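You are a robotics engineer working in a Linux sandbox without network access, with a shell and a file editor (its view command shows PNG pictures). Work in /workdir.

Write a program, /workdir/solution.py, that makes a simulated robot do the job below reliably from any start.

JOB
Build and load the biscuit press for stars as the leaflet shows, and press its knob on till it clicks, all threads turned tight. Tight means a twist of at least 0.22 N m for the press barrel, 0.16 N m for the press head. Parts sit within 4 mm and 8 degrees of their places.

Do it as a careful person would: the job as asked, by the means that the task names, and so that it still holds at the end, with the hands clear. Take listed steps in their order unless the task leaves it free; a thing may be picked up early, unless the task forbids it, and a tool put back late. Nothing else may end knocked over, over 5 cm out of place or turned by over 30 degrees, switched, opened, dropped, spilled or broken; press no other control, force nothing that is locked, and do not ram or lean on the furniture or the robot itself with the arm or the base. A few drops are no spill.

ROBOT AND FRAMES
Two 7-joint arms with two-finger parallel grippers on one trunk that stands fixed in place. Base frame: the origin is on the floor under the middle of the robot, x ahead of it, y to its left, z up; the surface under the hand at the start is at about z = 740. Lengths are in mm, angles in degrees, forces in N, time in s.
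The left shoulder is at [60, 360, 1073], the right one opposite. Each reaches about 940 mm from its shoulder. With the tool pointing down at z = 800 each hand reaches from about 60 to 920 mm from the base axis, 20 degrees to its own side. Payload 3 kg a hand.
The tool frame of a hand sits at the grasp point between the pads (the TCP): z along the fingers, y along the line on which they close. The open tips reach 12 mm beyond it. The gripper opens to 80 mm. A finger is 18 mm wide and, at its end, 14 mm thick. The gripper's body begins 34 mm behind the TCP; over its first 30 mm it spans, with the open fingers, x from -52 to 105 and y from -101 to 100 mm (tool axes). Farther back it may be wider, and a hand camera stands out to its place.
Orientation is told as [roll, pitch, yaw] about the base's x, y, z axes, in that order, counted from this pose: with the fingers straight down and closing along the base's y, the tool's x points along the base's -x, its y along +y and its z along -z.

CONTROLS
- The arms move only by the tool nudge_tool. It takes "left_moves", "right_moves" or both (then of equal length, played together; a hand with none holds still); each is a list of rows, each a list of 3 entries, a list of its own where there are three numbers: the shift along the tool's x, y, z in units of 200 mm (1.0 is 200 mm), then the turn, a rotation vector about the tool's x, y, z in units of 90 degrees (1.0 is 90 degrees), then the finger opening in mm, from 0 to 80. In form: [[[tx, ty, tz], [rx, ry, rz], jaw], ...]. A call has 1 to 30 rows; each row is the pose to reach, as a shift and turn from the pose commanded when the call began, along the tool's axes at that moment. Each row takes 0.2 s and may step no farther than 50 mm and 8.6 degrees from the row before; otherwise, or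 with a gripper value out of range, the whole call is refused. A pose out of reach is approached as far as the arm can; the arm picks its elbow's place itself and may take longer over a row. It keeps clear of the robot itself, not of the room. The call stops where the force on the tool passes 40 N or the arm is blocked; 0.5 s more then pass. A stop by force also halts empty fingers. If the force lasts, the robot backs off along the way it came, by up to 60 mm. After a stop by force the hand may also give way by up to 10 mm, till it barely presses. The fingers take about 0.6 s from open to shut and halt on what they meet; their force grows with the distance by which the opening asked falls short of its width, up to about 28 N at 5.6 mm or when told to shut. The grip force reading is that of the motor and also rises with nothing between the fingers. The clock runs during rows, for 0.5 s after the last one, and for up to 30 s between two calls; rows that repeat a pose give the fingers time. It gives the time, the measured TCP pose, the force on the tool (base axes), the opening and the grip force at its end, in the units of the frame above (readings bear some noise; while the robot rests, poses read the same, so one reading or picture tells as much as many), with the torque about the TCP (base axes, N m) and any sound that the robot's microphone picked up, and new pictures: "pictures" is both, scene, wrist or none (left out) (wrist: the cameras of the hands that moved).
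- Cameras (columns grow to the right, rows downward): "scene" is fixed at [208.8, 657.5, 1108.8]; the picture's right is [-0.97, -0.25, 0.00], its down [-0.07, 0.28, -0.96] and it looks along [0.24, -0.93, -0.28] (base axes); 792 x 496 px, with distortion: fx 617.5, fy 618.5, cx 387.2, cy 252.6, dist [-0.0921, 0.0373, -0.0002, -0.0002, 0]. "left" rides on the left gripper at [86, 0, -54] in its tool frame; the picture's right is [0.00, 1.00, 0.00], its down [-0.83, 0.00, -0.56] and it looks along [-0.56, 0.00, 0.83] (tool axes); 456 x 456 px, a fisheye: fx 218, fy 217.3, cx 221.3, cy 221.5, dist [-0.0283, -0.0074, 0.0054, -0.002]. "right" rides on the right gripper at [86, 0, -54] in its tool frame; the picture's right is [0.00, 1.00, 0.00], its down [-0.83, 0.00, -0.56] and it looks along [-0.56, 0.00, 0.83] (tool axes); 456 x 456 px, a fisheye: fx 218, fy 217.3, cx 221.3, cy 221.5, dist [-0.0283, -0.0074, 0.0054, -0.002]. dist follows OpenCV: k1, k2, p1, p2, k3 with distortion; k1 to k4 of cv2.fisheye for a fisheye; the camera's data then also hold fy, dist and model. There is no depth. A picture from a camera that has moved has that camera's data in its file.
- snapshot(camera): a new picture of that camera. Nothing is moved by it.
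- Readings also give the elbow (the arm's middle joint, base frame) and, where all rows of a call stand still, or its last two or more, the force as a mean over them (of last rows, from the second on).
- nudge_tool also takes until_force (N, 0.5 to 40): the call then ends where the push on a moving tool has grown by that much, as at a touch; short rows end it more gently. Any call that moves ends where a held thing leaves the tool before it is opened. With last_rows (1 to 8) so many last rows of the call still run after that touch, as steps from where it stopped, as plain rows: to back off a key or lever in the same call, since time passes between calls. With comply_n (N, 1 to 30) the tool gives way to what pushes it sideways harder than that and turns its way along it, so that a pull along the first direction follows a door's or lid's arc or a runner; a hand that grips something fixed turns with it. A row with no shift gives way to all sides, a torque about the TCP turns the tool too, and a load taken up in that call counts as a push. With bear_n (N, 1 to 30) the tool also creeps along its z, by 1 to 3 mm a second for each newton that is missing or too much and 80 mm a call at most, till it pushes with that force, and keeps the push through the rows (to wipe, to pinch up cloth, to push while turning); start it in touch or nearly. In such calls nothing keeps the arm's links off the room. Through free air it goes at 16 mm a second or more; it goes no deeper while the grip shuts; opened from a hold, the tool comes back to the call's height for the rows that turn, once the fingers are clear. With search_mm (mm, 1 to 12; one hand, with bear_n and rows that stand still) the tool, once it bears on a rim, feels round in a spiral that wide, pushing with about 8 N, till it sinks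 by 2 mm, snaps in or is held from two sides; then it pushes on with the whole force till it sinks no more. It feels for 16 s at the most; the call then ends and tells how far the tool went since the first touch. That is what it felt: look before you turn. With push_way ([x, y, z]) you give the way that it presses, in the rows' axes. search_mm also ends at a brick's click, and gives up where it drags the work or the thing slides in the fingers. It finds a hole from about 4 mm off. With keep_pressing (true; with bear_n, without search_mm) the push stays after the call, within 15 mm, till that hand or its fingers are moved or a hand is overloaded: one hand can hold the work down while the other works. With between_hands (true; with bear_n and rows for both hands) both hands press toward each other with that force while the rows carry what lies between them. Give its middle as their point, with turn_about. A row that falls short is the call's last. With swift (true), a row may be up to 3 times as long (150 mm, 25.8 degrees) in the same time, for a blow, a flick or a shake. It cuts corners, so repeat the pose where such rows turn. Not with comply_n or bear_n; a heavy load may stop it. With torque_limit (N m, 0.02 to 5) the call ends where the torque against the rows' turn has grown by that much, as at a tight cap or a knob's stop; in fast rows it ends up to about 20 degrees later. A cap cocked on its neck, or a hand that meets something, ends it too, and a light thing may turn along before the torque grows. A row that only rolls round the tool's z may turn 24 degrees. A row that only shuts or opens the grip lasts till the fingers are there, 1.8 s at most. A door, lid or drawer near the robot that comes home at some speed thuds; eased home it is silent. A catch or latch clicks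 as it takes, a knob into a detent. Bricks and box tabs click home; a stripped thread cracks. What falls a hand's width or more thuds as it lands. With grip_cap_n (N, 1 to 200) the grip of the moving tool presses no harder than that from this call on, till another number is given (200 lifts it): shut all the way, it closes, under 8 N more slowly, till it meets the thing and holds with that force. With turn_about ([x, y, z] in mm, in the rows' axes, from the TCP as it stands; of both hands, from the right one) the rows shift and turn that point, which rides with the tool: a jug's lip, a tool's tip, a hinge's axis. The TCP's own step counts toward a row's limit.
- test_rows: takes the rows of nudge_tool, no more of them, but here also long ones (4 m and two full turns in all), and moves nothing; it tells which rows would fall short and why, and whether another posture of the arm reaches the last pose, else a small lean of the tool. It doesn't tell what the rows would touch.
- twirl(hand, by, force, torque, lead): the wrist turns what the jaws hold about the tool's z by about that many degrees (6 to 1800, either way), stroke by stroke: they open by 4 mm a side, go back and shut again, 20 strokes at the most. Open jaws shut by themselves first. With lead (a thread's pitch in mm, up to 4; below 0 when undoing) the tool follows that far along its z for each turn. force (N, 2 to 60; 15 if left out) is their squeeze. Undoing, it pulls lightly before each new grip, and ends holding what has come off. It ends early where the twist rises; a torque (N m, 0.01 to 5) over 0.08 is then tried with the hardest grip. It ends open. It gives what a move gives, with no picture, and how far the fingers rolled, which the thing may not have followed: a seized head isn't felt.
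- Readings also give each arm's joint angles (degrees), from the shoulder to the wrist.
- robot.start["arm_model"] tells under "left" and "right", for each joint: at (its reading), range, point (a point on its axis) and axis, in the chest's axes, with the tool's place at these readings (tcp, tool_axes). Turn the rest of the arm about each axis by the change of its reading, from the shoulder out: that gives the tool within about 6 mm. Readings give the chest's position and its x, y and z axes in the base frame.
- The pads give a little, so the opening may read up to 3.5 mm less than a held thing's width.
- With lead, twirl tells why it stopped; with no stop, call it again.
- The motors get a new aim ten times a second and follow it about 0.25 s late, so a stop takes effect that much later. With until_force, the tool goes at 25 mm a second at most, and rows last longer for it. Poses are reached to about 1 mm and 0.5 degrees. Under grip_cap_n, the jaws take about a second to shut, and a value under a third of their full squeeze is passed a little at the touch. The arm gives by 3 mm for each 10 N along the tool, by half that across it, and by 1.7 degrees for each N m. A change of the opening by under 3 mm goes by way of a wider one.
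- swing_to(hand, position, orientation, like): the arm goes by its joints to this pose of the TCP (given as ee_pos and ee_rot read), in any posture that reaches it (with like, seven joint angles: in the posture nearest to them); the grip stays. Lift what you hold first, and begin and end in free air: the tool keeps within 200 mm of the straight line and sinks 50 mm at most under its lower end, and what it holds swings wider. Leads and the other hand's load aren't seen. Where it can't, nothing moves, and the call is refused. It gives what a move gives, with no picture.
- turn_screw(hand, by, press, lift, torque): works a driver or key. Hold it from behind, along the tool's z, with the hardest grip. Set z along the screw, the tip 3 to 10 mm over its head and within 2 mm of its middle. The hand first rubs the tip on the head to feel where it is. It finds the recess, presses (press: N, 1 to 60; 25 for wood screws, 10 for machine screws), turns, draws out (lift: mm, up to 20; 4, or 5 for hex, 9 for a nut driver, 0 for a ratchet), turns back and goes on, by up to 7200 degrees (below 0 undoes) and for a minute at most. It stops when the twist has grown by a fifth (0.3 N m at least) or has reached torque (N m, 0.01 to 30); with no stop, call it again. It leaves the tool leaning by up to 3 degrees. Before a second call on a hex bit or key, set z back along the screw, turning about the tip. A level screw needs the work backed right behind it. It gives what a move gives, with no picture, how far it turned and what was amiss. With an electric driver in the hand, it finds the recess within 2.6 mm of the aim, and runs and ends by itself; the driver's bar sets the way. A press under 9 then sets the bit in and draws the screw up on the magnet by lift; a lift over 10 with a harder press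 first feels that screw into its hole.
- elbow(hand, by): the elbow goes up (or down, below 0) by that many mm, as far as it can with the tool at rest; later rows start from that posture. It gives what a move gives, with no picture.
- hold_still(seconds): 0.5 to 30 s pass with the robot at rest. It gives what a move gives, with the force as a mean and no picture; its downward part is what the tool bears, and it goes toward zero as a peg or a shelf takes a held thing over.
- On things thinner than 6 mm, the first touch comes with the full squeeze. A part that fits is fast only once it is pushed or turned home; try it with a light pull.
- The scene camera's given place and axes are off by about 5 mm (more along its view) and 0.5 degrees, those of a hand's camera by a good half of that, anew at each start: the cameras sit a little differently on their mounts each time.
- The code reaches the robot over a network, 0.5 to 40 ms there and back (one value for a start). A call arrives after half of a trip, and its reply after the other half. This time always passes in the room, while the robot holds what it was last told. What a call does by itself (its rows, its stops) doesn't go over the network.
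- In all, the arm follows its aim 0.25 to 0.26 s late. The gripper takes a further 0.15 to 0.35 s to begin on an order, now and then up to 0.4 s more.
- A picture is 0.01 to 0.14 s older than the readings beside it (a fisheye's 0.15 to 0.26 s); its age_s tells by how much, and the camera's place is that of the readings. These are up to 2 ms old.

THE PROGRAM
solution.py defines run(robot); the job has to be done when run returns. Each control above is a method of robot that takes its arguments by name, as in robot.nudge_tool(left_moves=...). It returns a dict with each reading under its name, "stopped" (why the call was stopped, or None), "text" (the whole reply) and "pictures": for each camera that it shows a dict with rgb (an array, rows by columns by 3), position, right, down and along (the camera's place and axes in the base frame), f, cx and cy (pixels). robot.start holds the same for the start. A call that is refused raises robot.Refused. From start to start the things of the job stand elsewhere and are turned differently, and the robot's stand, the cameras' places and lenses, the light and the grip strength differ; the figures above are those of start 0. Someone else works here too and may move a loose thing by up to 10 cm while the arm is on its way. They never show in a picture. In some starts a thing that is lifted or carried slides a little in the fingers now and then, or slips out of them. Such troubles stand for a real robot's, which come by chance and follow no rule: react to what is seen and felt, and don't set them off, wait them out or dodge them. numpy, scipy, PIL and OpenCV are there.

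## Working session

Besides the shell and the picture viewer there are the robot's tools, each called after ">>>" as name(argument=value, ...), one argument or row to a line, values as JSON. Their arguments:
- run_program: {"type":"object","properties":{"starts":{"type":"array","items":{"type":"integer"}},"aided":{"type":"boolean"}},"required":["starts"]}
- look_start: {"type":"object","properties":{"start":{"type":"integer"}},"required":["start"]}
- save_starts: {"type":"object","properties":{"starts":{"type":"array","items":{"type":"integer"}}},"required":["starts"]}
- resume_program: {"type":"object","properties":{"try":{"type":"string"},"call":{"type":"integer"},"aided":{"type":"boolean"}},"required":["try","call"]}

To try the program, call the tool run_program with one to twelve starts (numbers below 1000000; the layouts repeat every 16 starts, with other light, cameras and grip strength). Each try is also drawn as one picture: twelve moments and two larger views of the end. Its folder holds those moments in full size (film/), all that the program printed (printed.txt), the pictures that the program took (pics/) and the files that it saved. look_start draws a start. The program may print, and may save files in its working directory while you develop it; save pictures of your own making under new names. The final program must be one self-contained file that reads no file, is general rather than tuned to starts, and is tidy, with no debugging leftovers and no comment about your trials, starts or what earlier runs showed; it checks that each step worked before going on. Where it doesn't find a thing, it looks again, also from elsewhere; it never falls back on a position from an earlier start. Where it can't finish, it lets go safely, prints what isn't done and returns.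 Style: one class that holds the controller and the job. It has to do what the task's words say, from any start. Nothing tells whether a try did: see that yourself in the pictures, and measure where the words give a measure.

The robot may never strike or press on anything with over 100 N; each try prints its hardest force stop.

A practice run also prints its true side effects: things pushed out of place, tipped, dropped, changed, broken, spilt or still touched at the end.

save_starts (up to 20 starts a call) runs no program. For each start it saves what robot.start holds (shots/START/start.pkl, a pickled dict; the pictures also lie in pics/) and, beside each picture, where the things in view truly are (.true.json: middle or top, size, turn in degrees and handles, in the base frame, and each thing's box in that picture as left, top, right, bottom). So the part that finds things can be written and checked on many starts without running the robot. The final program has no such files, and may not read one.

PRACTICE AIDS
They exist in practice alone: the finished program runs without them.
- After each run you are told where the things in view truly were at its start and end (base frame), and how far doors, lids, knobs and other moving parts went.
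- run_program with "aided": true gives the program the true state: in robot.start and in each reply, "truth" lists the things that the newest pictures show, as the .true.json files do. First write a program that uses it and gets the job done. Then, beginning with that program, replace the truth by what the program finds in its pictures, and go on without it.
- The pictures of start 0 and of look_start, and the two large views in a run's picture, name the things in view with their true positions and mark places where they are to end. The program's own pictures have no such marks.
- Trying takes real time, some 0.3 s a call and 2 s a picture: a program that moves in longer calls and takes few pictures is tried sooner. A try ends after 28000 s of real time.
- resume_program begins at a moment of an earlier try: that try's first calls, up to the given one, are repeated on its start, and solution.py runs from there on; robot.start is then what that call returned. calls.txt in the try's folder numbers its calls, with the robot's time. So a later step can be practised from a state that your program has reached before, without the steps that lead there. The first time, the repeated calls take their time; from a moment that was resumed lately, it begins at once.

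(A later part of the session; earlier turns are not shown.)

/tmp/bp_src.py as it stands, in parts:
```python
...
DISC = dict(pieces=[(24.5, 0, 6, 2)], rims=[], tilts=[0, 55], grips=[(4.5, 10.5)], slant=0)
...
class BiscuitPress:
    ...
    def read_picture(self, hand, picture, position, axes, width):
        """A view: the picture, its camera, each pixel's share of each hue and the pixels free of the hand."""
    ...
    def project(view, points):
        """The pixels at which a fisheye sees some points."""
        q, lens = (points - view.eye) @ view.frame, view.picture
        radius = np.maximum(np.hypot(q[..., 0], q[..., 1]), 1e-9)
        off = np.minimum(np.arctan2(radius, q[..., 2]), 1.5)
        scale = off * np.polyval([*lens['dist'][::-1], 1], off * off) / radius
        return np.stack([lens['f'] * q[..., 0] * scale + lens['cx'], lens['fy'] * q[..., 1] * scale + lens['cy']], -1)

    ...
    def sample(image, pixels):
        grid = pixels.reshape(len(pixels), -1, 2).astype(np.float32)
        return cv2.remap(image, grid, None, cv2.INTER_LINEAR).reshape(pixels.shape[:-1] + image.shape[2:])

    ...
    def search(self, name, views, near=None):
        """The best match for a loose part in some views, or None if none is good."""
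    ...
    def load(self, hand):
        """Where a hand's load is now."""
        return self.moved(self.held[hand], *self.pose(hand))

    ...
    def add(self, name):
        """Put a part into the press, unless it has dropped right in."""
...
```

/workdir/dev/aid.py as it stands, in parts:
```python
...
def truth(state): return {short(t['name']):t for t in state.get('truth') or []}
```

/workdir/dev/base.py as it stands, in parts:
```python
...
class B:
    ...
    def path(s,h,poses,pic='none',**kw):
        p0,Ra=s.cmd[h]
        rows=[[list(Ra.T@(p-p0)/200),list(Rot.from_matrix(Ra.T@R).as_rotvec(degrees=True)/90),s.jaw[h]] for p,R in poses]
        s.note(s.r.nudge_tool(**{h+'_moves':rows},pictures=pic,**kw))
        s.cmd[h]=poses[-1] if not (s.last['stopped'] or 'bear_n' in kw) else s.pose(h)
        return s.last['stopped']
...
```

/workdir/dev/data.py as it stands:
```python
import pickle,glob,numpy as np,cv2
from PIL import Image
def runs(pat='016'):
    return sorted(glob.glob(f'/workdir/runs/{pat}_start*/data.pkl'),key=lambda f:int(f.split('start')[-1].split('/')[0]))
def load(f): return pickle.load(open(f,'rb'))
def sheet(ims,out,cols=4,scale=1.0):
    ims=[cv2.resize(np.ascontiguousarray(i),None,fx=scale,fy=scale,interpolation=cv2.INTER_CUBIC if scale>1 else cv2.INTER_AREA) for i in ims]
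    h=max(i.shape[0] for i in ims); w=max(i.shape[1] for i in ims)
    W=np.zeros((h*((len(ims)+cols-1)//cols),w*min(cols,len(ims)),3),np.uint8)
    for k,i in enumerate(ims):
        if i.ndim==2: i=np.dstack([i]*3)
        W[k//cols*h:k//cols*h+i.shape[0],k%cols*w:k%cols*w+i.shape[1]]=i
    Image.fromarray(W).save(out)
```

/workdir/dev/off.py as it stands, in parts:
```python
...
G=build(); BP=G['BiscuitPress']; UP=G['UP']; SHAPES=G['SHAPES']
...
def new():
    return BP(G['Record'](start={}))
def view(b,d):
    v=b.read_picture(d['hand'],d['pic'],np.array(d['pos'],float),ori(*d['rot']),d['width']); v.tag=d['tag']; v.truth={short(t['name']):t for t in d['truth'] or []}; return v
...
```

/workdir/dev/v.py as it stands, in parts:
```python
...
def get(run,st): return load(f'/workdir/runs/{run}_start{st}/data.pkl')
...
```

View /tmp/o.png

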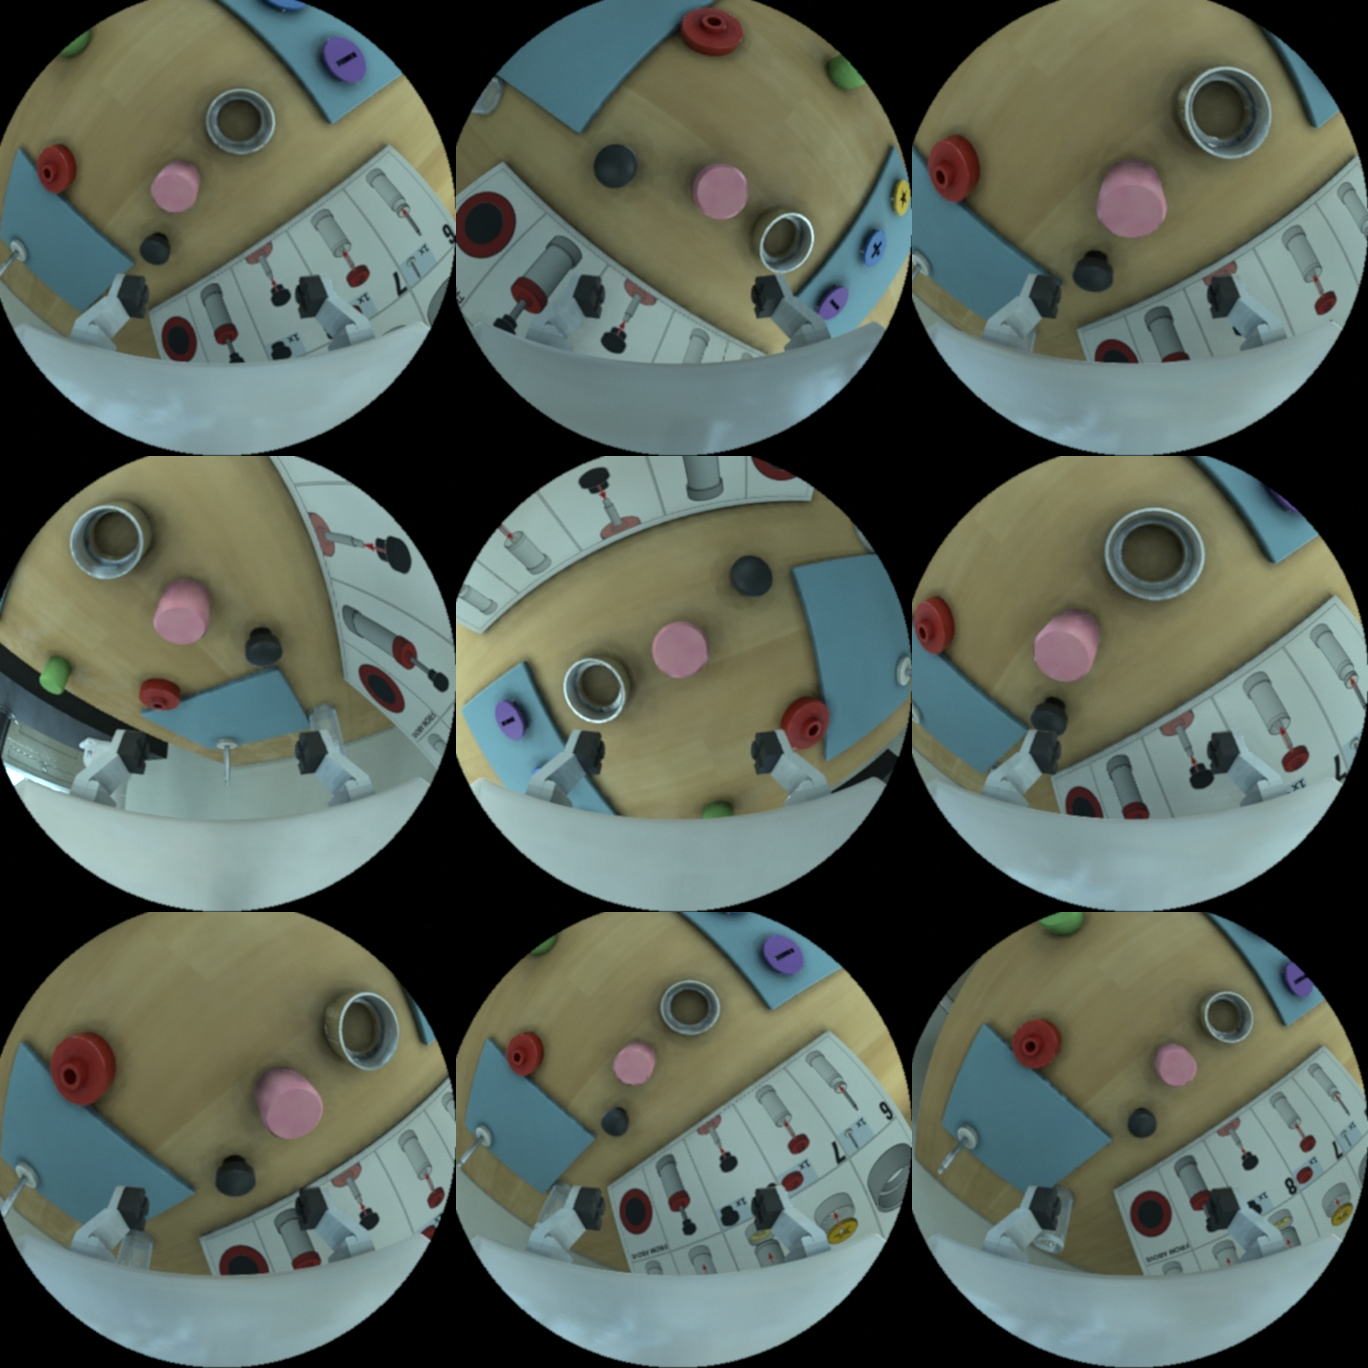

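```bash
cd /workdir/dev; cat > /tmp/a.py <<'E'
from v import *
D=get('043','304')
b=new()
vs=[view(b,d) for d in D[:13]]
np.set_printoptions(precision=2)
print(b.wood)
for d in D[7:16]: print(d['n'],d['mount'], d['parts'].get('pink dough'))
def hue(v):
    log=np.log(v.rgb+4); return np.dstack([log[...,0]-log[...,1],log[...,1]-log[...,2]])
for v in vs:
    h=hue(v)
    out=[]
    for n in ('pink dough','green dough','head','star disc','cross disc','bar disc'):
        if n in v.truth:
            p=b.project(v,np.array(v.truth[n]['centre'],float)[None])
            if b.sample(v.free,p)[0]>0.9: out.append('%s %s'%(n,b.sample(h,p)[0]-b.wood[v.hand]))
    p=b.project(v,np.array([[480,-20,740.]]))
    print(v.hand,b.sample(h,p)[0],out)
sheet([np.clip(vs[0].picture['rgb']*1.3,0,255).astype(np.uint8),np.dstack([vs[0].hues['wood']]*3),np.dstack([vs[0].hues['ground']]*3),np.dstack([vs[9].hues['pink']]*3),np.dstack([vs[9].hues['wood']]*3),np.dstack([vs[9].hues['pale']]*3)],'/tmp/o.png',3)
E
PYTHONPATH=. python3 /tmp/a.py
```

```text
Traceback (most recent call last):
  File "/tmp/a.py", line 1, in <module>
    from v import *
  File "/workdir/dev/v.py", line 2, in <module>
    from off import *
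  File "/workdir/dev/off.py", line 1, in <module>
    import sys,glob,pickle,time,numpy as np,cv2
ModuleNotFoundError: No module named 'cv2'
```

View /tmp/o.png

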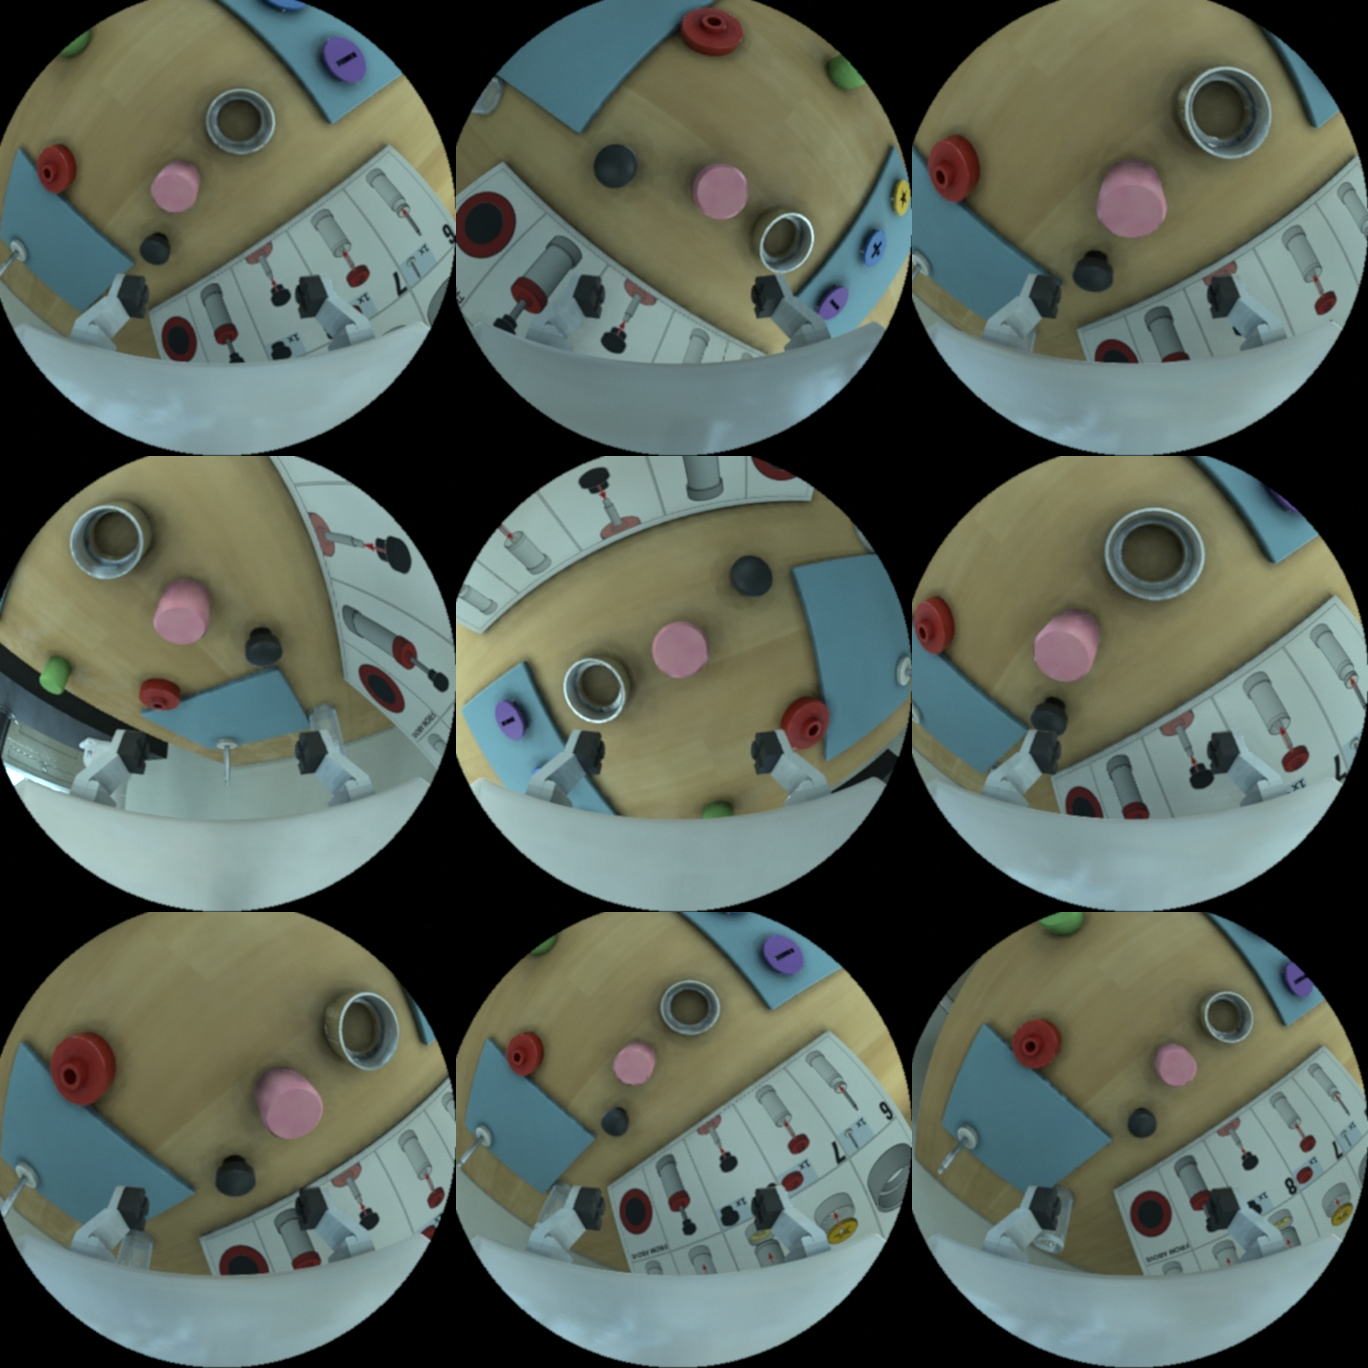

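```bash
cd /workdir/dev; cp /tmp/a.py a.py; python3 a.py
```

```text
{'left': array([0.06, 0.89], dtype=float32), 'right': array([0.2 , 0.42], dtype=float32)}
19 {'left': array([0., 0., 0., 0., 0., 0.]), 'right': array([0., 0., 0., 0., 0., 0.])} None
23 {'left': array([0., 0., 0., 0., 0., 0.]), 'right': array([0., 0., 0., 0., 0., 0.])} {'name': 'pink dough', 'centre': array([567.54, -97.2 , 757.44]), 'axis': array([-0.04,  0.01,  1.  ]), 'match': np.float64(0.541456812041744)}
26 {'left': array([0., 0., 0., 0., 0., 0.]), 'right': array([0., 0., 0., 0., 0., 0.])} {'name': 'pink dough', 'centre': array([567.54, -97.2 , 757.44]), 'axis': array([-0.04,  0.01,  1.  ]), 'match': np.float64(0.541456812041744)}
29 {'left': array([0., 0., 0., 0., 0., 0.]), 'right': array([0., 0., 0., 0., 0., 0.])} {'name': 'pink dough', 'centre': array([567.54, -97.2 , 757.44]), 'axis': array([-0.04,  0.01,  1.  ]), 'match': np.float64(0.541456812041744)}
32 {'left': array([0., 0., 0., 0., 0., 0.]), 'right': array([0., 0., 0., 0., 0., 0.])} {'name': 'pink dough', 'centre': array([567.54, -97.2 , 757.44]), 'axis': array([-0.04,  0.01,  1.  ]), 'match': np.float64(0.541456812041744)}
35 {'left': array([0., 0., 0., 0., 0., 0.]), 'right': array([0., 0., 0., 0., 0., 0.])} {'name': 'pink dough', 'centre': array([567.54, -97.2 , 757.44]), 'axis': array([-0.04,  0.01,  1.  ]), 'match': np.float64(0.541456812041744)}
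39 {'left': array([-0.94,  1.37, -3.94, -0.18,  0.38, -0.25]), 'right': array([-0.4 ,  0.27, -2.26,  0.11,  0.09,  0.1 ])} {'name': 'pink dough', 'centre': array([565.82, -96.92, 759.55]), 'axis': array([-0.02,  0.02,  1.  ]), 'match': np.float64(0.37333857797986675)}
41 {'left': array([-0.94,  1.37, -3.94, -0.18,  0.38, -0.25]), 'right': array([-0.4 ,  0.27, -2.26,  0.11,  0.09,  0.1 ])} {'name': 'pink dough', 'centre': array([565.82, -96.92, 759.55]), 'axis': array([-0.02,  0.02,  1.  ]), 'match': np.float64(0.37333857797986675)}
43 {'left': array([-0.94,  1.37, -3.94, -0.18,  0.38, -0.25]), 'right': array([-0.4 ,  0.27, -2.26,  0.11,  0.09,  0.1 ])} {'name': 'pink dough', 'centre': array([565.82, -96.92, 759.55]), 'axis': array([-0.02,  0.02,  1.  ]), 'match': np.float64(0.37333857797986675)}
left [0.03 0.33] ['pink dough [ 0.19 -0.96]', 'star disc [-0.13 -0.41]', 'cross disc [-0.74 -1.3 ]', 'bar disc [ 0.08 -1.54]']
left [0.02 0.34] ['bar disc [ 0.03 -1.53]']
left [0.02 0.34] ['pink dough [ 0.15 -0.96]', 'cross disc [-0.61 -1.09]', 'bar disc [-0.1  -1.55]']
left [0.03 0.33] ['pink dough [ 0.17 -0.97]', 'green dough [-0.53 -0.39]', 'head [ 0.82 -0.81]', 'star disc [-0.45 -0.94]', 'cross disc [-0.62 -1.16]', 'bar disc [ 0.07 -1.59]']
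right [0.2 0.4] ['pink dough [ 0.24 -0.43]', 'green dough [-0.45  0.1 ]', 'head [ 0.62 -0.28]']
right [0.2  0.38] ['pink dough [ 0.22 -0.43]']
right [0.19 0.39] ['pink dough [ 0.22 -0.43]', 'bar disc [ 0.1  -0.95]']
right [0.2  0.41] ['pink dough [ 0.22 -0.43]', 'green dough [-0.46  0.14]', 'head [ 0.8  -0.26]', 'star disc [-0.12  0.17]', 'cross disc [-0.67 -0.78]', 'bar disc [ 0.03 -0.9 ]']
left [0.02 0.31] ['pink dough [ 0.17 -0.98]', 'head [ 0.76 -0.83]', 'bar disc [-0.2  -1.59]']
left [0.01 0.29] ['pink dough [ 0.19 -0.99]', 'head [ 0.66 -0.88]', 'cross disc [-0.56 -1.26]', 'bar disc [-0.06 -1.49]']
left [0.01 0.3 ] ['pink dough [ 0.19 -0.99]', 'head [ 0.81 -0.81]']
left [0.02 0.31] ['pink dough [ 0.17 -0.98]', 'green dough [-0.48 -0.38]', 'head [ 0.74 -0.85]']
left [0.01 0.29] ['pink dough [ 0.18 -0.98]', 'head [ 0.72 -0.81]', 'bar disc [-0.01 -1.42]']
```

View /tmp/o.png

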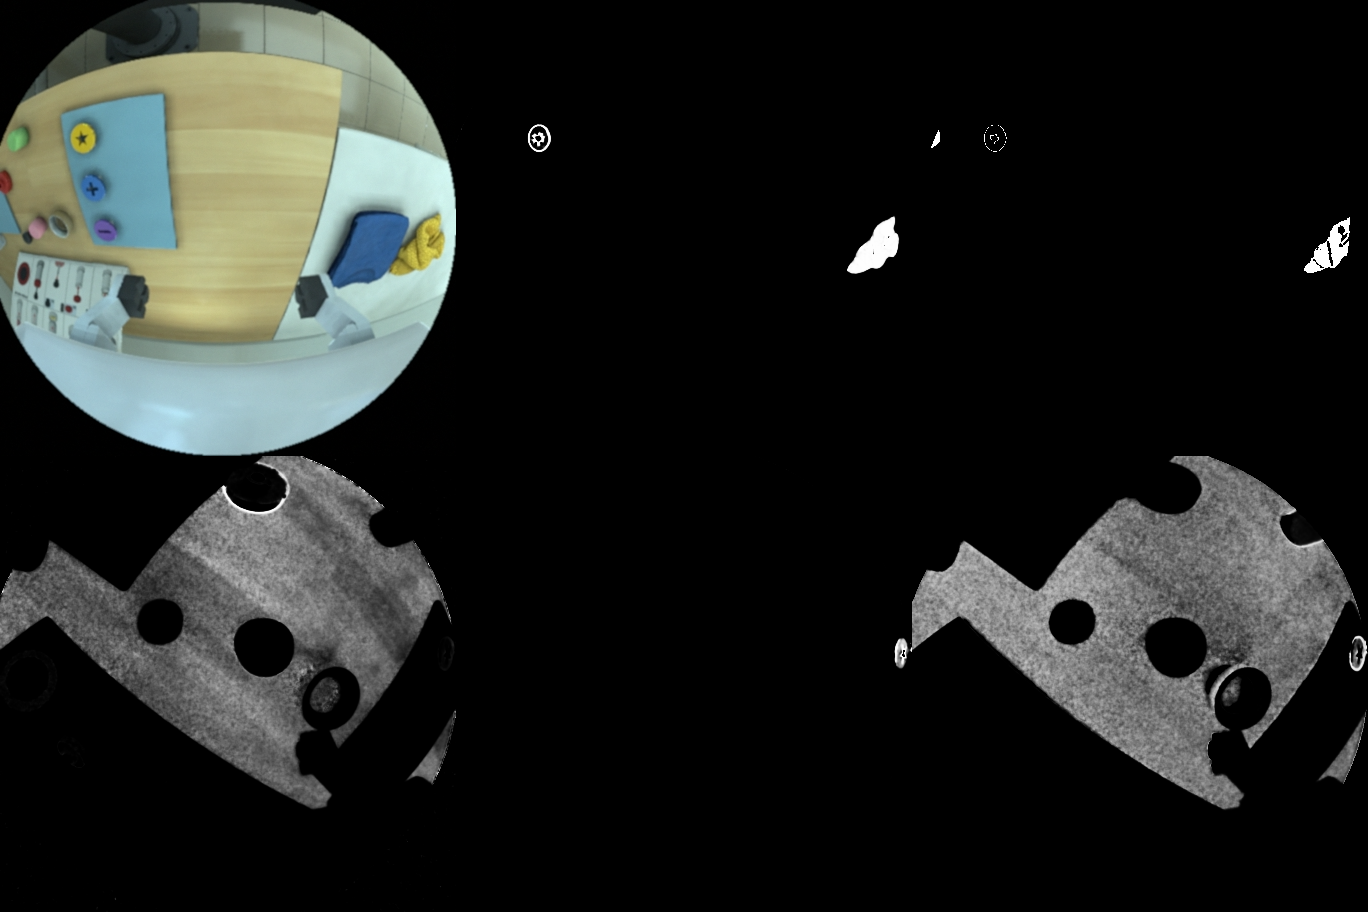

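```bash
cd /workdir/dev; cat > w1.py <<'E'
from off import *
import json,os
from PIL import Image
out=[]
seen=set()
for d in sorted(glob.glob('/workdir/runs/0[2-4]*_start*'),reverse=True):
    st=int(d.split('start')[1])
    if st in seen or not os.path.isdir(d+'/pics'): continue
    ok=[]
    for h in ('left','right'):
        fs=sorted(f for f in glob.glob(d+'/pics/*_%s.png'%h) if '/000_' not in f)[:4]
        if len(fs)<4: break
        js=[json.load(open(f[:-3]+'json')) for f in fs]
        if abs(js[0]['position'][2]-1054)>8 or abs(abs(js[0]['position'][1])-330)>15: break
        ok.append((st,h,[dict(j,rgb=np.array(Image.open(f).convert('RGB'))) for f,j in zip(fs,js)]))
    if len(ok)==2: out+=ok; seen.add(st)
print(len(out),sorted(seen))
pickle.dump(out,open('/tmp/first.pkl','wb'))
E
python3 w1.py
cat > w2.py <<'E'
from off import *
A=pickle.load(open('/tmp/first.pkl','rb'))
np.set_printoptions(precision=2)
rows=[]
for st,h,ps in A:
    b=new(); p=ps[0]; pos=np.array([430,330*G['HANDS'][h],1000.])
    v=b.read_picture(h,p,pos,G['TOOL_DOWN'],80)
    log=np.log(v.rgb+4); hue=np.dstack([log[...,0]-log[...,1],log[...,1]-log[...,2]])
    palm=np.median(hue[375:430,150:300].reshape(-1,2),0)
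    rows.append((st,h,b.wood[h],palm))
W=np.array([r[2] for r in rows]);P=np.array([r[3] for r in rows])
print('wood',np.percentile(W,[0,2,10,50,90,98,100],axis=0).T)
print('palm',np.percentile(P,[0,2,10,50,90,98,100],axis=0).T)
print('diff',np.percentile(W-P,[0,2,10,50,90,98,100],axis=0).T)
for r in rows:
    if np.abs(r[2]-r[3]-np.median(W-P,0)).max()>0.07: print(r)
E
python3 w2.py
```

```text
168 [0, 1, 2, 3, 4, 5, 6, 7, 8, 9, 10, 11, 12, 13, 14, 15, 20, 25, 96, 97, 99, 101, 102, 103, 106, 107, 108, 109, 110, 111, 128, 129, 130, 131, 133, 134, 135, 136, 138, 139, 141, 143, 160, 161, 162, 163, 164, 165, 166, 167, 168, 169, 171, 174, 176, 177, 178, 179, 180, 181, 182, 183, 184, 185, 186, 187, 188, 192, 195, 199, 203, 205, 300, 301, 302, 303, 304, 305, 306, 307, 308, 309, 310, 311]
wood [[0.06 0.11 0.14 0.2  0.24 0.27 0.29]
 [0.26 0.31 0.34 0.41 0.45 0.47 0.89]]
palm [[-0.18 -0.1  -0.06 -0.    0.03  0.06  0.08]
 [-0.07 -0.05 -0.02  0.05  0.09  0.11  0.12]]
diff [[0.18 0.19 0.2  0.21 0.22 0.23 0.24]
 [0.33 0.34 0.34 0.36 0.38 0.39 0.93]]
(304, 'left', array([0.06, 0.89], dtype=float32), array([-0.18, -0.04], dtype=float32))
```

```bash
cd /workdir/dev; cat > p2.py <<'E'
"""p2.py run start n.. : sheet of the program's pictures"""
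import sys,glob,numpy as np
from PIL import Image
from data import sheet
d='/workdir/runs/%s_start%s/pics/'%tuple(sys.argv[1:3])
sheet([np.clip(np.array(Image.open(glob.glob(d+'%03d_*.png'%int(n))[0]).convert('RGB'))*1.3,0,255).astype(np.uint8) for n in sys.argv[3:]],'/tmp/o.png',3)
E
python3 p2.py 042 307 114 116 136 152 154 157 159 161 185; cp /tmp/o.png /tmp/o1.png; python3 p2.py 042 309 404 412 423 512 514 517 519 522 529; sed -n 420,470p ../runs/042_start309/calls.txt | tr '\n' ';' | sed 's/ s nudge_tool//g'; head -3 ../runs/042_start309/calls.txt; grep -c . ../runs/042_start309/calls.txt
```

```text
420 752.2;421 752.9;422 753.6;423 758.1;424 759.5;425 761.2;426 765.0;427 765.8;428 766.5;429 768.5;430 769.2;431 773.8;432 775.1;433 776.8;434 780.5;435 781.2;436 783.0;437 783.7;438 788.4;439 789.7;440 791.4;441 795.1;442 795.8;443 797.6;444 798.4;445 802.2;446 803.1;447 804.0;448 804.9;449 805.9;450 806.8;451 807.7;452 808.6;453 809.9;454 811.4;455 812.7;456 814.4;457 817.6;458 820.8;459 821.9;460 825.3;461 828.4;462 829.1;463 831.1;464 831.8;465 835.3;466 836.5;467 837.2;468 839.3;469 840.0;470 861.3;1 1.6 s nudge_tool
2 3.5 s nudge_tool
3 4.2 s nudge_tool
605
```

View /tmp/o1.png

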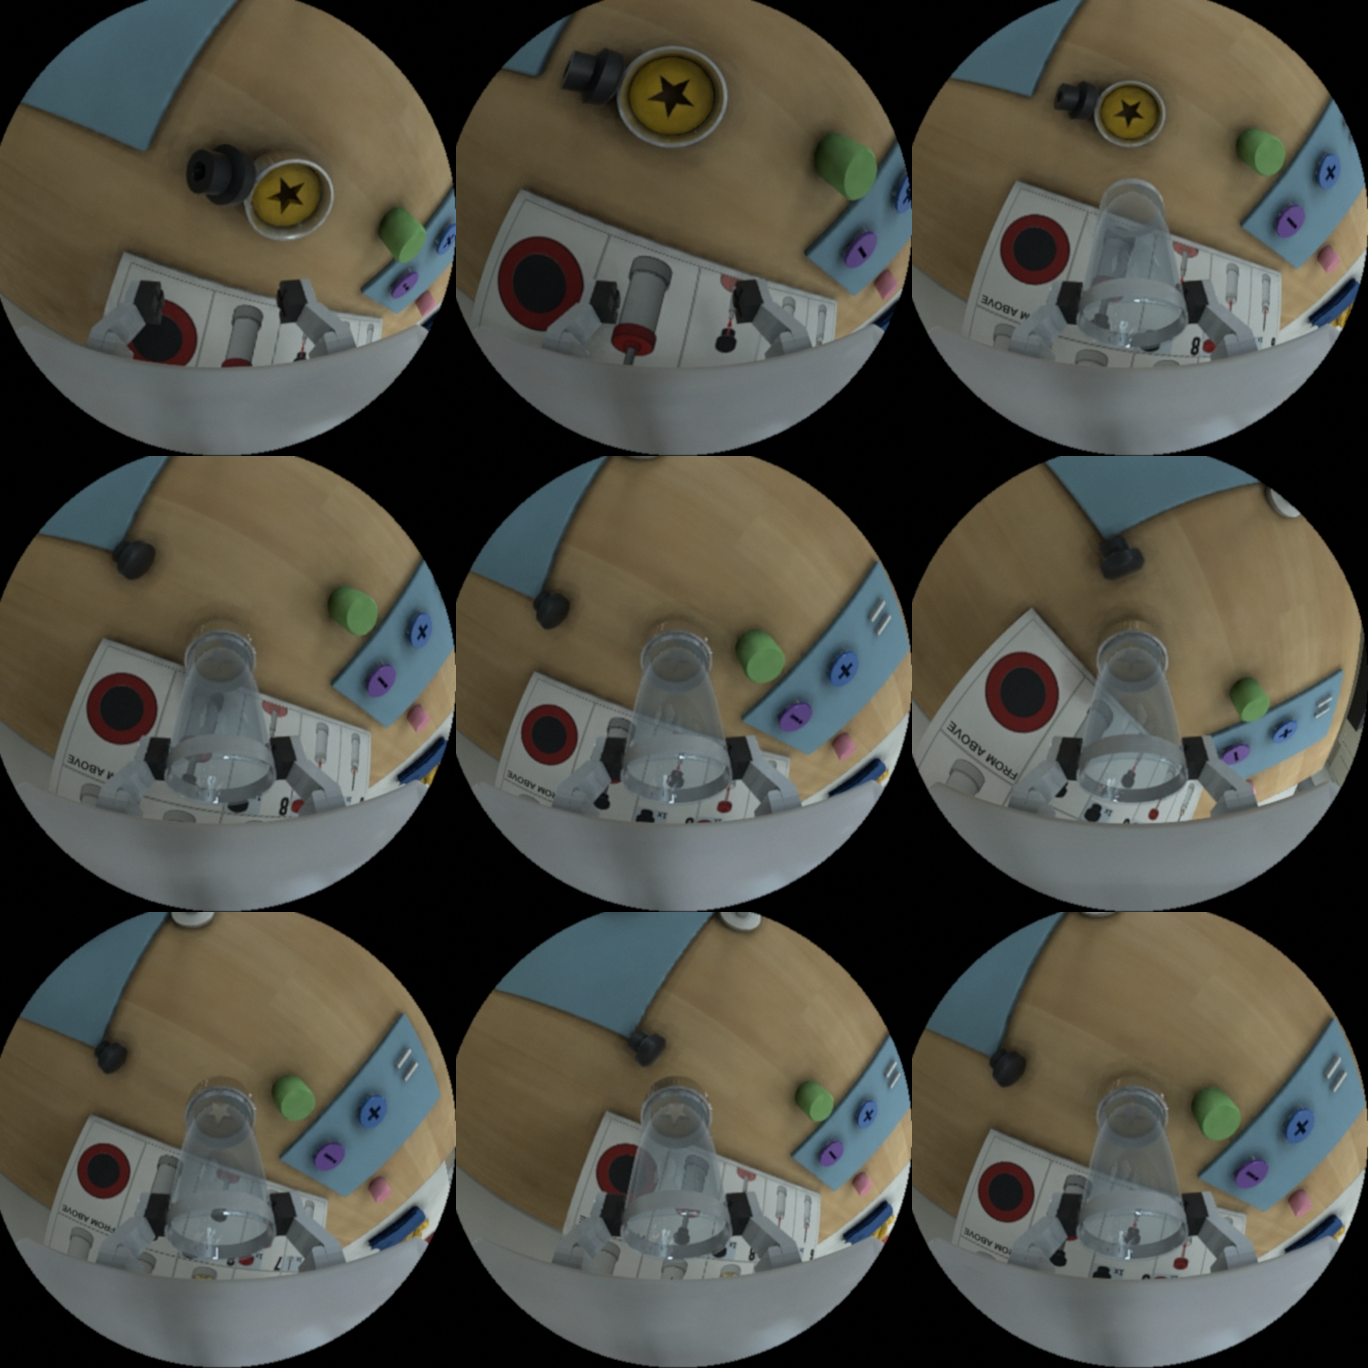

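View /tmp/o.png

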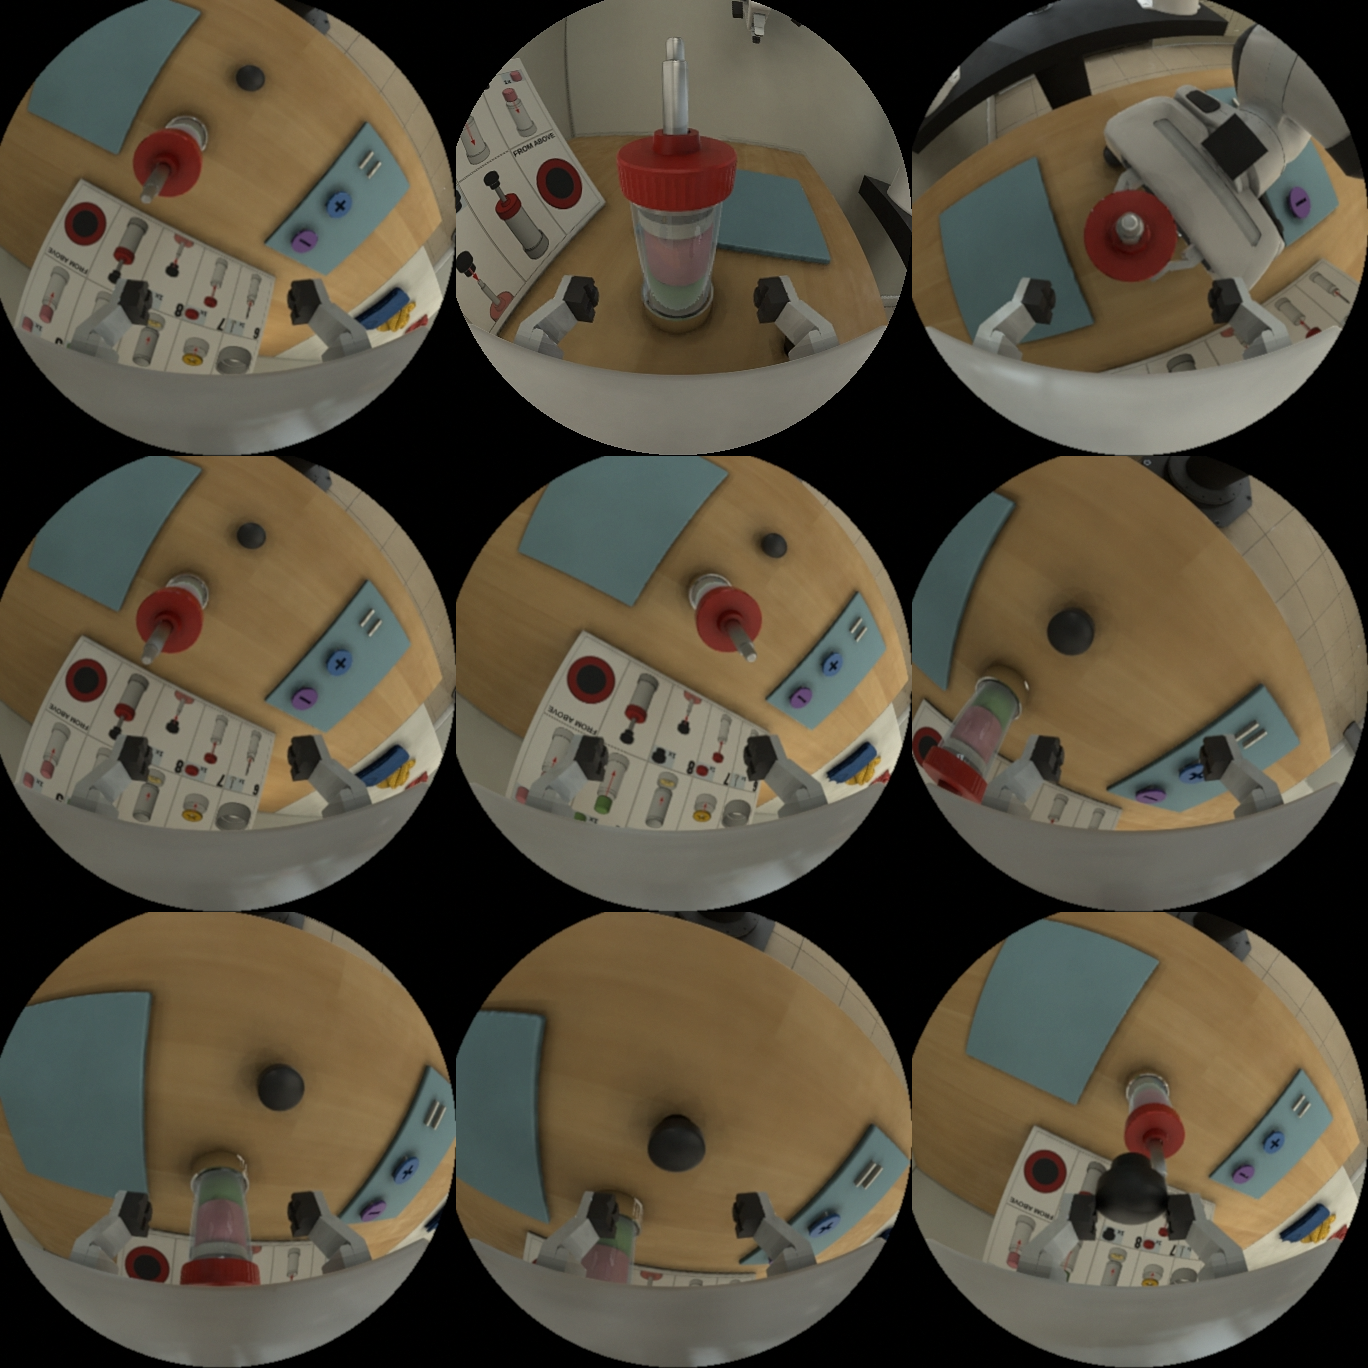

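```bash
cd /workdir/dev; python3 p2.py 042 309 529 541 543 545 568 594; cat > l1.py <<'E'
import glob,re,collections,numpy as np
R=collections.defaultdict(list)
for f in sorted(glob.glob('/workdir/runs/0[2-4]*/log.txt')):
    if int(f.split('/')[-2][:3])<26: continue
    L=open(f).read().split('\n'); cur=None; seq=[]
    for l in L:
        m=re.search(r' add ([A-Z ]+)$',l)
        if m: cur=m.group(1); seq=[]
        m=re.search(r'lower foot ([-\d.]+)',l)
        if m: seq.append(float(m.group(1)))
        if ('press_home' in l or ' inspect ' in l) and seq:
            R[cur].append((f.split('/')[-2],seq)); seq=[]
for k,v in R.items():
    print(k,len(v),np.percentile([s[-1] for _,s in v],[0,5,25,50,75,95,100]).round(1))
    for n,s in v:
        if len(s)>(3 if k in('BARREL','STAR DISC') else 2): print('    ',n,s)
E
python3 l1.py; grep -A25 'add KNOB' ../runs/043_start309/log.txt | cut -c1-170;  grep -A25 'add BARREL' ../runs/043_start307/log.txt | cut -c1-170
```

```text
STAR DISC 73 [20.5 20.7 21.3 21.7 22.1 23.2 24. ]
     033_start7 [29.2, 23.4, 28.0, 23.2]
BARREL 63 [17.5 19.2 19.8 20.1 20.3 20.9 21.6]
     028_start25 [25.9, 25.5, 25.7, 25.7, 25.8, 25.8, 25.7, 25.7, 25.4, 25.4, 25.4, 25.5, 25.4, 25.2, 25.3, 25.4, 25.3, 25.4, 25.3, 21.6]
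     038_start181 [28.7, 24.4, 24.0, 28.6, 24.2, 20.4]
     038_start182 [29.8, 23.9, 23.5, 29.8, 24.1, 20.2]
     040_start195 [30.3, 24.9, 22.4, 29.1, 24.0, 19.8]
GREEN DOUGH 57 [ 98.4  99.1 100.  100.6 101.5 104.2 105. ]
PINK DOUGH 56 [ 92.3  99.5 100.1 101.4 102.1 103.8 105.3]
PISTON 53 [ 91.6  93.2  93.6  93.9  94.   95.6 126.8]
     034_start109 [129.7, 124.1, 129.3, 124.0, 124.4, 96.0]
HEAD 37 [112.5 115.2 117.5 117.8 118.2 119.5 120.2]
     033_start4 [196.3, 121.9, 195.6, 123.9, 121.5, 121.6, 122.0, 122.9, 123.1, 122.6, 195.6, 121.9, 120.2]
     040_start192 [196.8, 121.9, 194.6, 118.2]
KNOB 31 [178.6 178.6 179.1 179.2 179.6 181.  182.8]
     034_start110 [197.1, 191.5, 197.1, 191.6, 179.7]
     038_start185 [195.8, 194.2, 200.0, 182.8]
 594  1102 add KNOB
 599  1110   locate knob [516.2  30.4 754.8] m0.52 [ 1.2 -0.6 -0.2] t1/0
 599  1110   plan_pick right c18 az200 slant0 w58
 604  1134   grasp right c18 az200 slant0 w58 w34.8
       slid [-0.  -0.3  0. ] 0.12
 607  1138   check_load load [ 0.2  0.3 -0.4] t0/0
       sight head [ 0.1 -0.1 -0. ] 0.64
 607  1138   hover right c1 az210 slant-0 w48 press [ 1.3 -0.9  0. ] t0/0
 609  1144   lower foot 195.8 aim err [0.2 0. ] F[ 0.1 -0.3 -0.3] M[ 1.  0. -3.]
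   !! 615 heard: snap
 615  1151   lower foot 179.2 aim err [ 0.2 -0.1] F[-0.1  0.5 -0.2] M[13.  2. -1.]
 615  1151 press_home 
       sight head [-0.3  0.1 -0. ] 0.53
       on top [ 0.2 -0.6] 0.2 0 0.51
 622  1159   inspect knob True press [ 1.1 -0.8  0. ] t0/0 truth ([626.0, 6.0, 934.0], 0)
DONE
  91   178 add BARREL
  95   184   locate barrel [ 599.  -273.7  804. ] m0.52 [ 1.   1.3 -1. ] t1/0
  95   184   plan_pick right c7 az190 slant0 w72
 105   201   grasp right c7 az190 slant0 w72 w49.8
       slid [-0.9  0.5 -0.5] 0.28
 109   207   check_load load [0.1 1.  0.1] t0/0
       sight ring [-0.  -0.1  0. ] 0.52
 109   207   hover right c0 az210 slant-0 w62 press [-0.4  1.6  0. ] t0/0
 111   213   lower foot 29.7 aim err [1.3 0.3] F[-0.2  0.4 -0.7] M[ 0. -2. -1.]
 113   215   lower foot 24.7 aim err [0.2 0.4] F[ 0.4 -0.2  0.6] M[ 1. -3.  0.]
       gauge -0.7
 114   216   gauge load err in tool [-1.4  1.4  0.6]
 120   222   lower foot 20.0 aim err [-0.5 -0.2] F[-0.5 -0.9 -0.4] M[-5.  5.  2.]
       sight ring [-0.9 -1.   0. ] 0.35
       on top [-1.1 -0.8] 5.5 2 0.42
 127   230   inspect barrel True press [-0.4  1.5  0. ] t0/0 truth ([577.0, -30.0, 815.0], 0)
 127   230 screw_barrel 
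 135   243   grasp  w49.7
 138   248   stroke 323->193 went 130 z857.8 F[ 0.9 -0.8  7.4] Mz 0.02 0.06
 148   265   stroke 323->193 went 130 z857.1 F[ 2.1  1.4 10. ] Mz -0.02 -0.01
 160   282   stroke 323->193 went 130 z855.0 F[ 1.3 -0.7  8.6] Mz 0.02 -0.02
 171   299   stroke 323->193 went 130 z855.3 F[ 2.7 -0.5  9. ] Mz 0.03 0.01
 182   317   stroke 323->193 went 130 z853.5 F[ 1.  -2.4  9.1] Mz 0.02 0.00
 192   333   stroke 323->193 went 130 z852.7 F[ 0.8  1.  10.8] Mz 0.07 -0.01
 193   334   workplace [600.  20. 802.]
       slid [ 0.3 -1.  -0.6] 0.47
```

View /tmp/o.png

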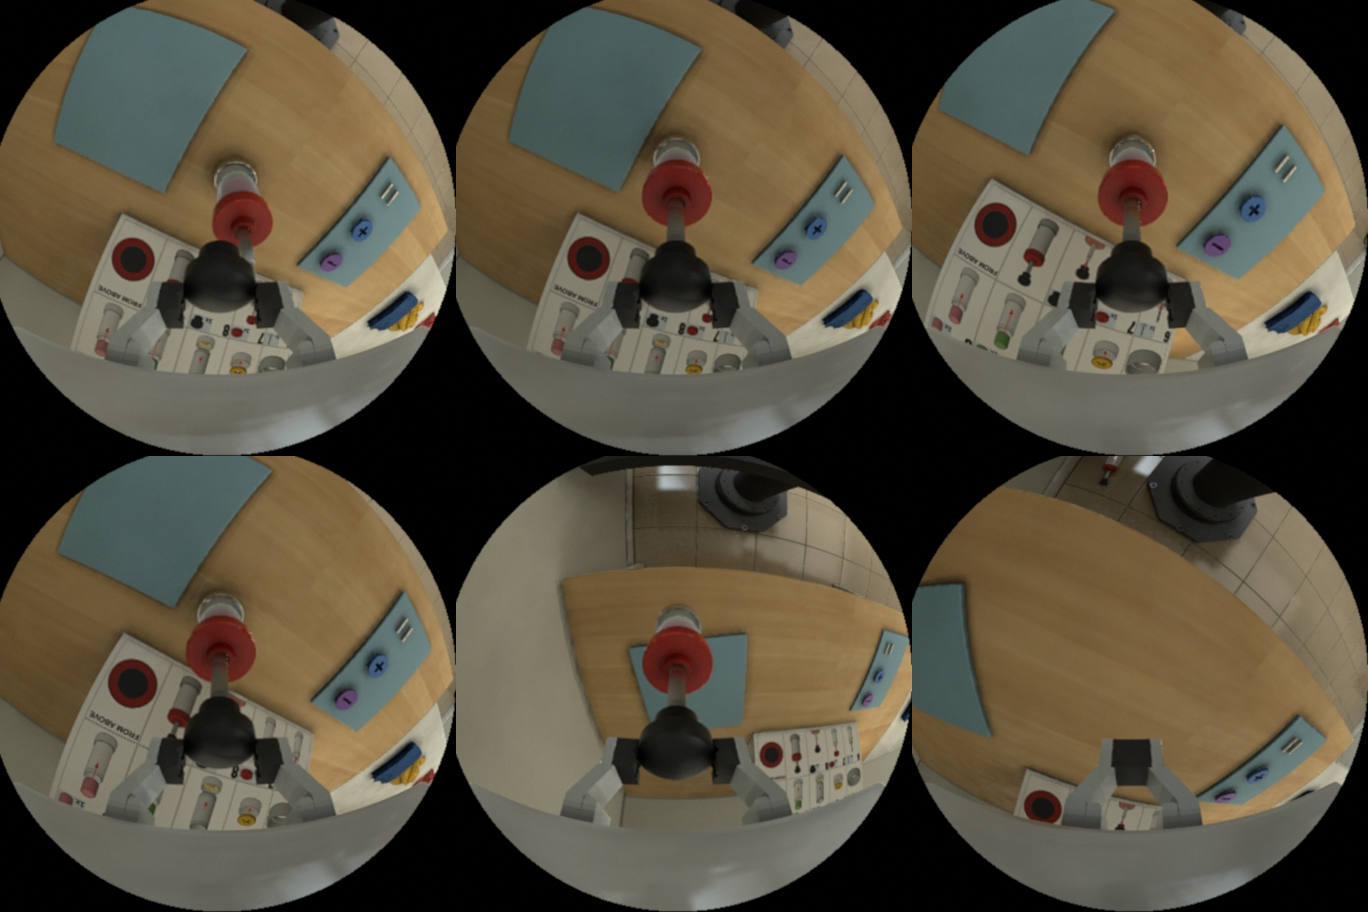

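```bash
cd /workdir; sed -n 95,140p runs/042_start307/calls.txt | tr '\n' ';' | sed 's/ s nudge_tool//g'; echo; sed -n 95,128p runs/043_start307/calls.txt | tr '\n' ';' | sed 's/ s nudge_tool//g'; echo; ls runs/043_start307/pics | grep png | sed -n 20,36p | tr '\n' ' '; cd dev; python3 v.py 043 307 | tr ' ' '\n' | sed -n 18,34p | tr '\n' ' '; echo; grep -h -A12 'add KNOB' ../runs/0[34]*/log.txt | grep slid | awk '{print $NF}' | sort -n | tr '\n' ' '; cat ../runs/0[34]*/log.txt | grep '!!' | grep heard | sed 's/.*heard/heard/' | sort | uniq -c
```

```text
95 181.7;96 183.9;97 184.6;98 190.6;99 191.3;100 193.9;101 194.6;102 195.3;103 196.0;104 196.7;105 197.4;106 199.3;107 200.6;108 203.7;109 204.7;110 205.4;111 207.1;112 211.0;113 211.9;114 212.9;115 213.6;116 214.3;117 215.0;118 215.7;119 216.4;120 217.2;121 218.2;122 218.9;123 220.0;124 221.9;125 222.7;126 225.3;127 226.1;128 228.7;129 229.4;130 232.4;131 233.2;132 235.1;133 235.8;134 239.5;135 241.7;136 242.4;137 244.7;138 245.4;139 247.9;140 248.6;
95 184.3;96 191.4;97 192.1;98 193.0;99 195.5;100 196.2;101 196.9;102 197.7;103 198.4;104 199.1;105 200.9;106 202.2;107 205.3;108 206.2;109 207.0;110 209.2;111 212.7;112 213.6;113 215.4;114 216.1;115 216.8;116 217.5;117 218.2;118 218.9;119 219.7;120 221.7;121 222.4;122 223.7;123 225.2;124 227.0;125 227.7;126 229.7;127 230.4;128 234.4;
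061_right.png 064_right.png 072_left.png 074_left.png 081_right.png 091_right.png 110_right.png 112_right.png 114_right.png 116_right.png 119_right.png 122_right.png 135_right.png 153_right.png 155_right.png 158_right.png 232_right.png 50:take_stockR 55:locateL 57:locateL 62:graspR 71:check_loadR 87:inspectR 89:inspectR 91:inspectR 93:locateR 95:locateR 97:graspR 109:check_loadR 125:inspectR 127:inspectR 130:graspR 197:check_loadR 203:graspL 
0.04 0.05 0.05 0.06 0.07 0.07 0.07 0.07 0.07 0.07 0.08 0.1 0.12 0.14 0.15 0.15 0.15 0.15 0.15 0.17 0.17 0.17 0.17 0.17 0.17 0.18 0.18 0.18 0.19 0.2 0.2 0.2 0.21 0.23 0.23 0.23 0.23 0.24 0.24 0.24 0.25 0.25 0.25 0.25 0.25 0.27 0.28 0.28 0.28 0.28 0.28 0.28 0.28 0.29 0.29 0.29 0.3 0.31 0.31 0.32 0.32 0.32 0.33 0.34 0.34 0.35 0.39 0.4 0.48 0.5 0.52 0.52 0.54 0.54 0.56 0.57 0.59 0.59 0.59 0.59 0.6 0.6 0.6 0.62 0.64      25 heard: snap
    138 heard: thud
      2 heard: thud, thud
```

```bash
cd /workdir; cat > solution.py <<'E'
def run(robot):
    print(robot.start['text'][:700])
    r = robot.snapshot(camera='right')
    print([(t['name'], t['centre'], t.get('tilt')) for t in r['truth']])
    robot.snapshot(camera='scene')
    raise SystemError('probe only')
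E
```

```text
(no output)
```

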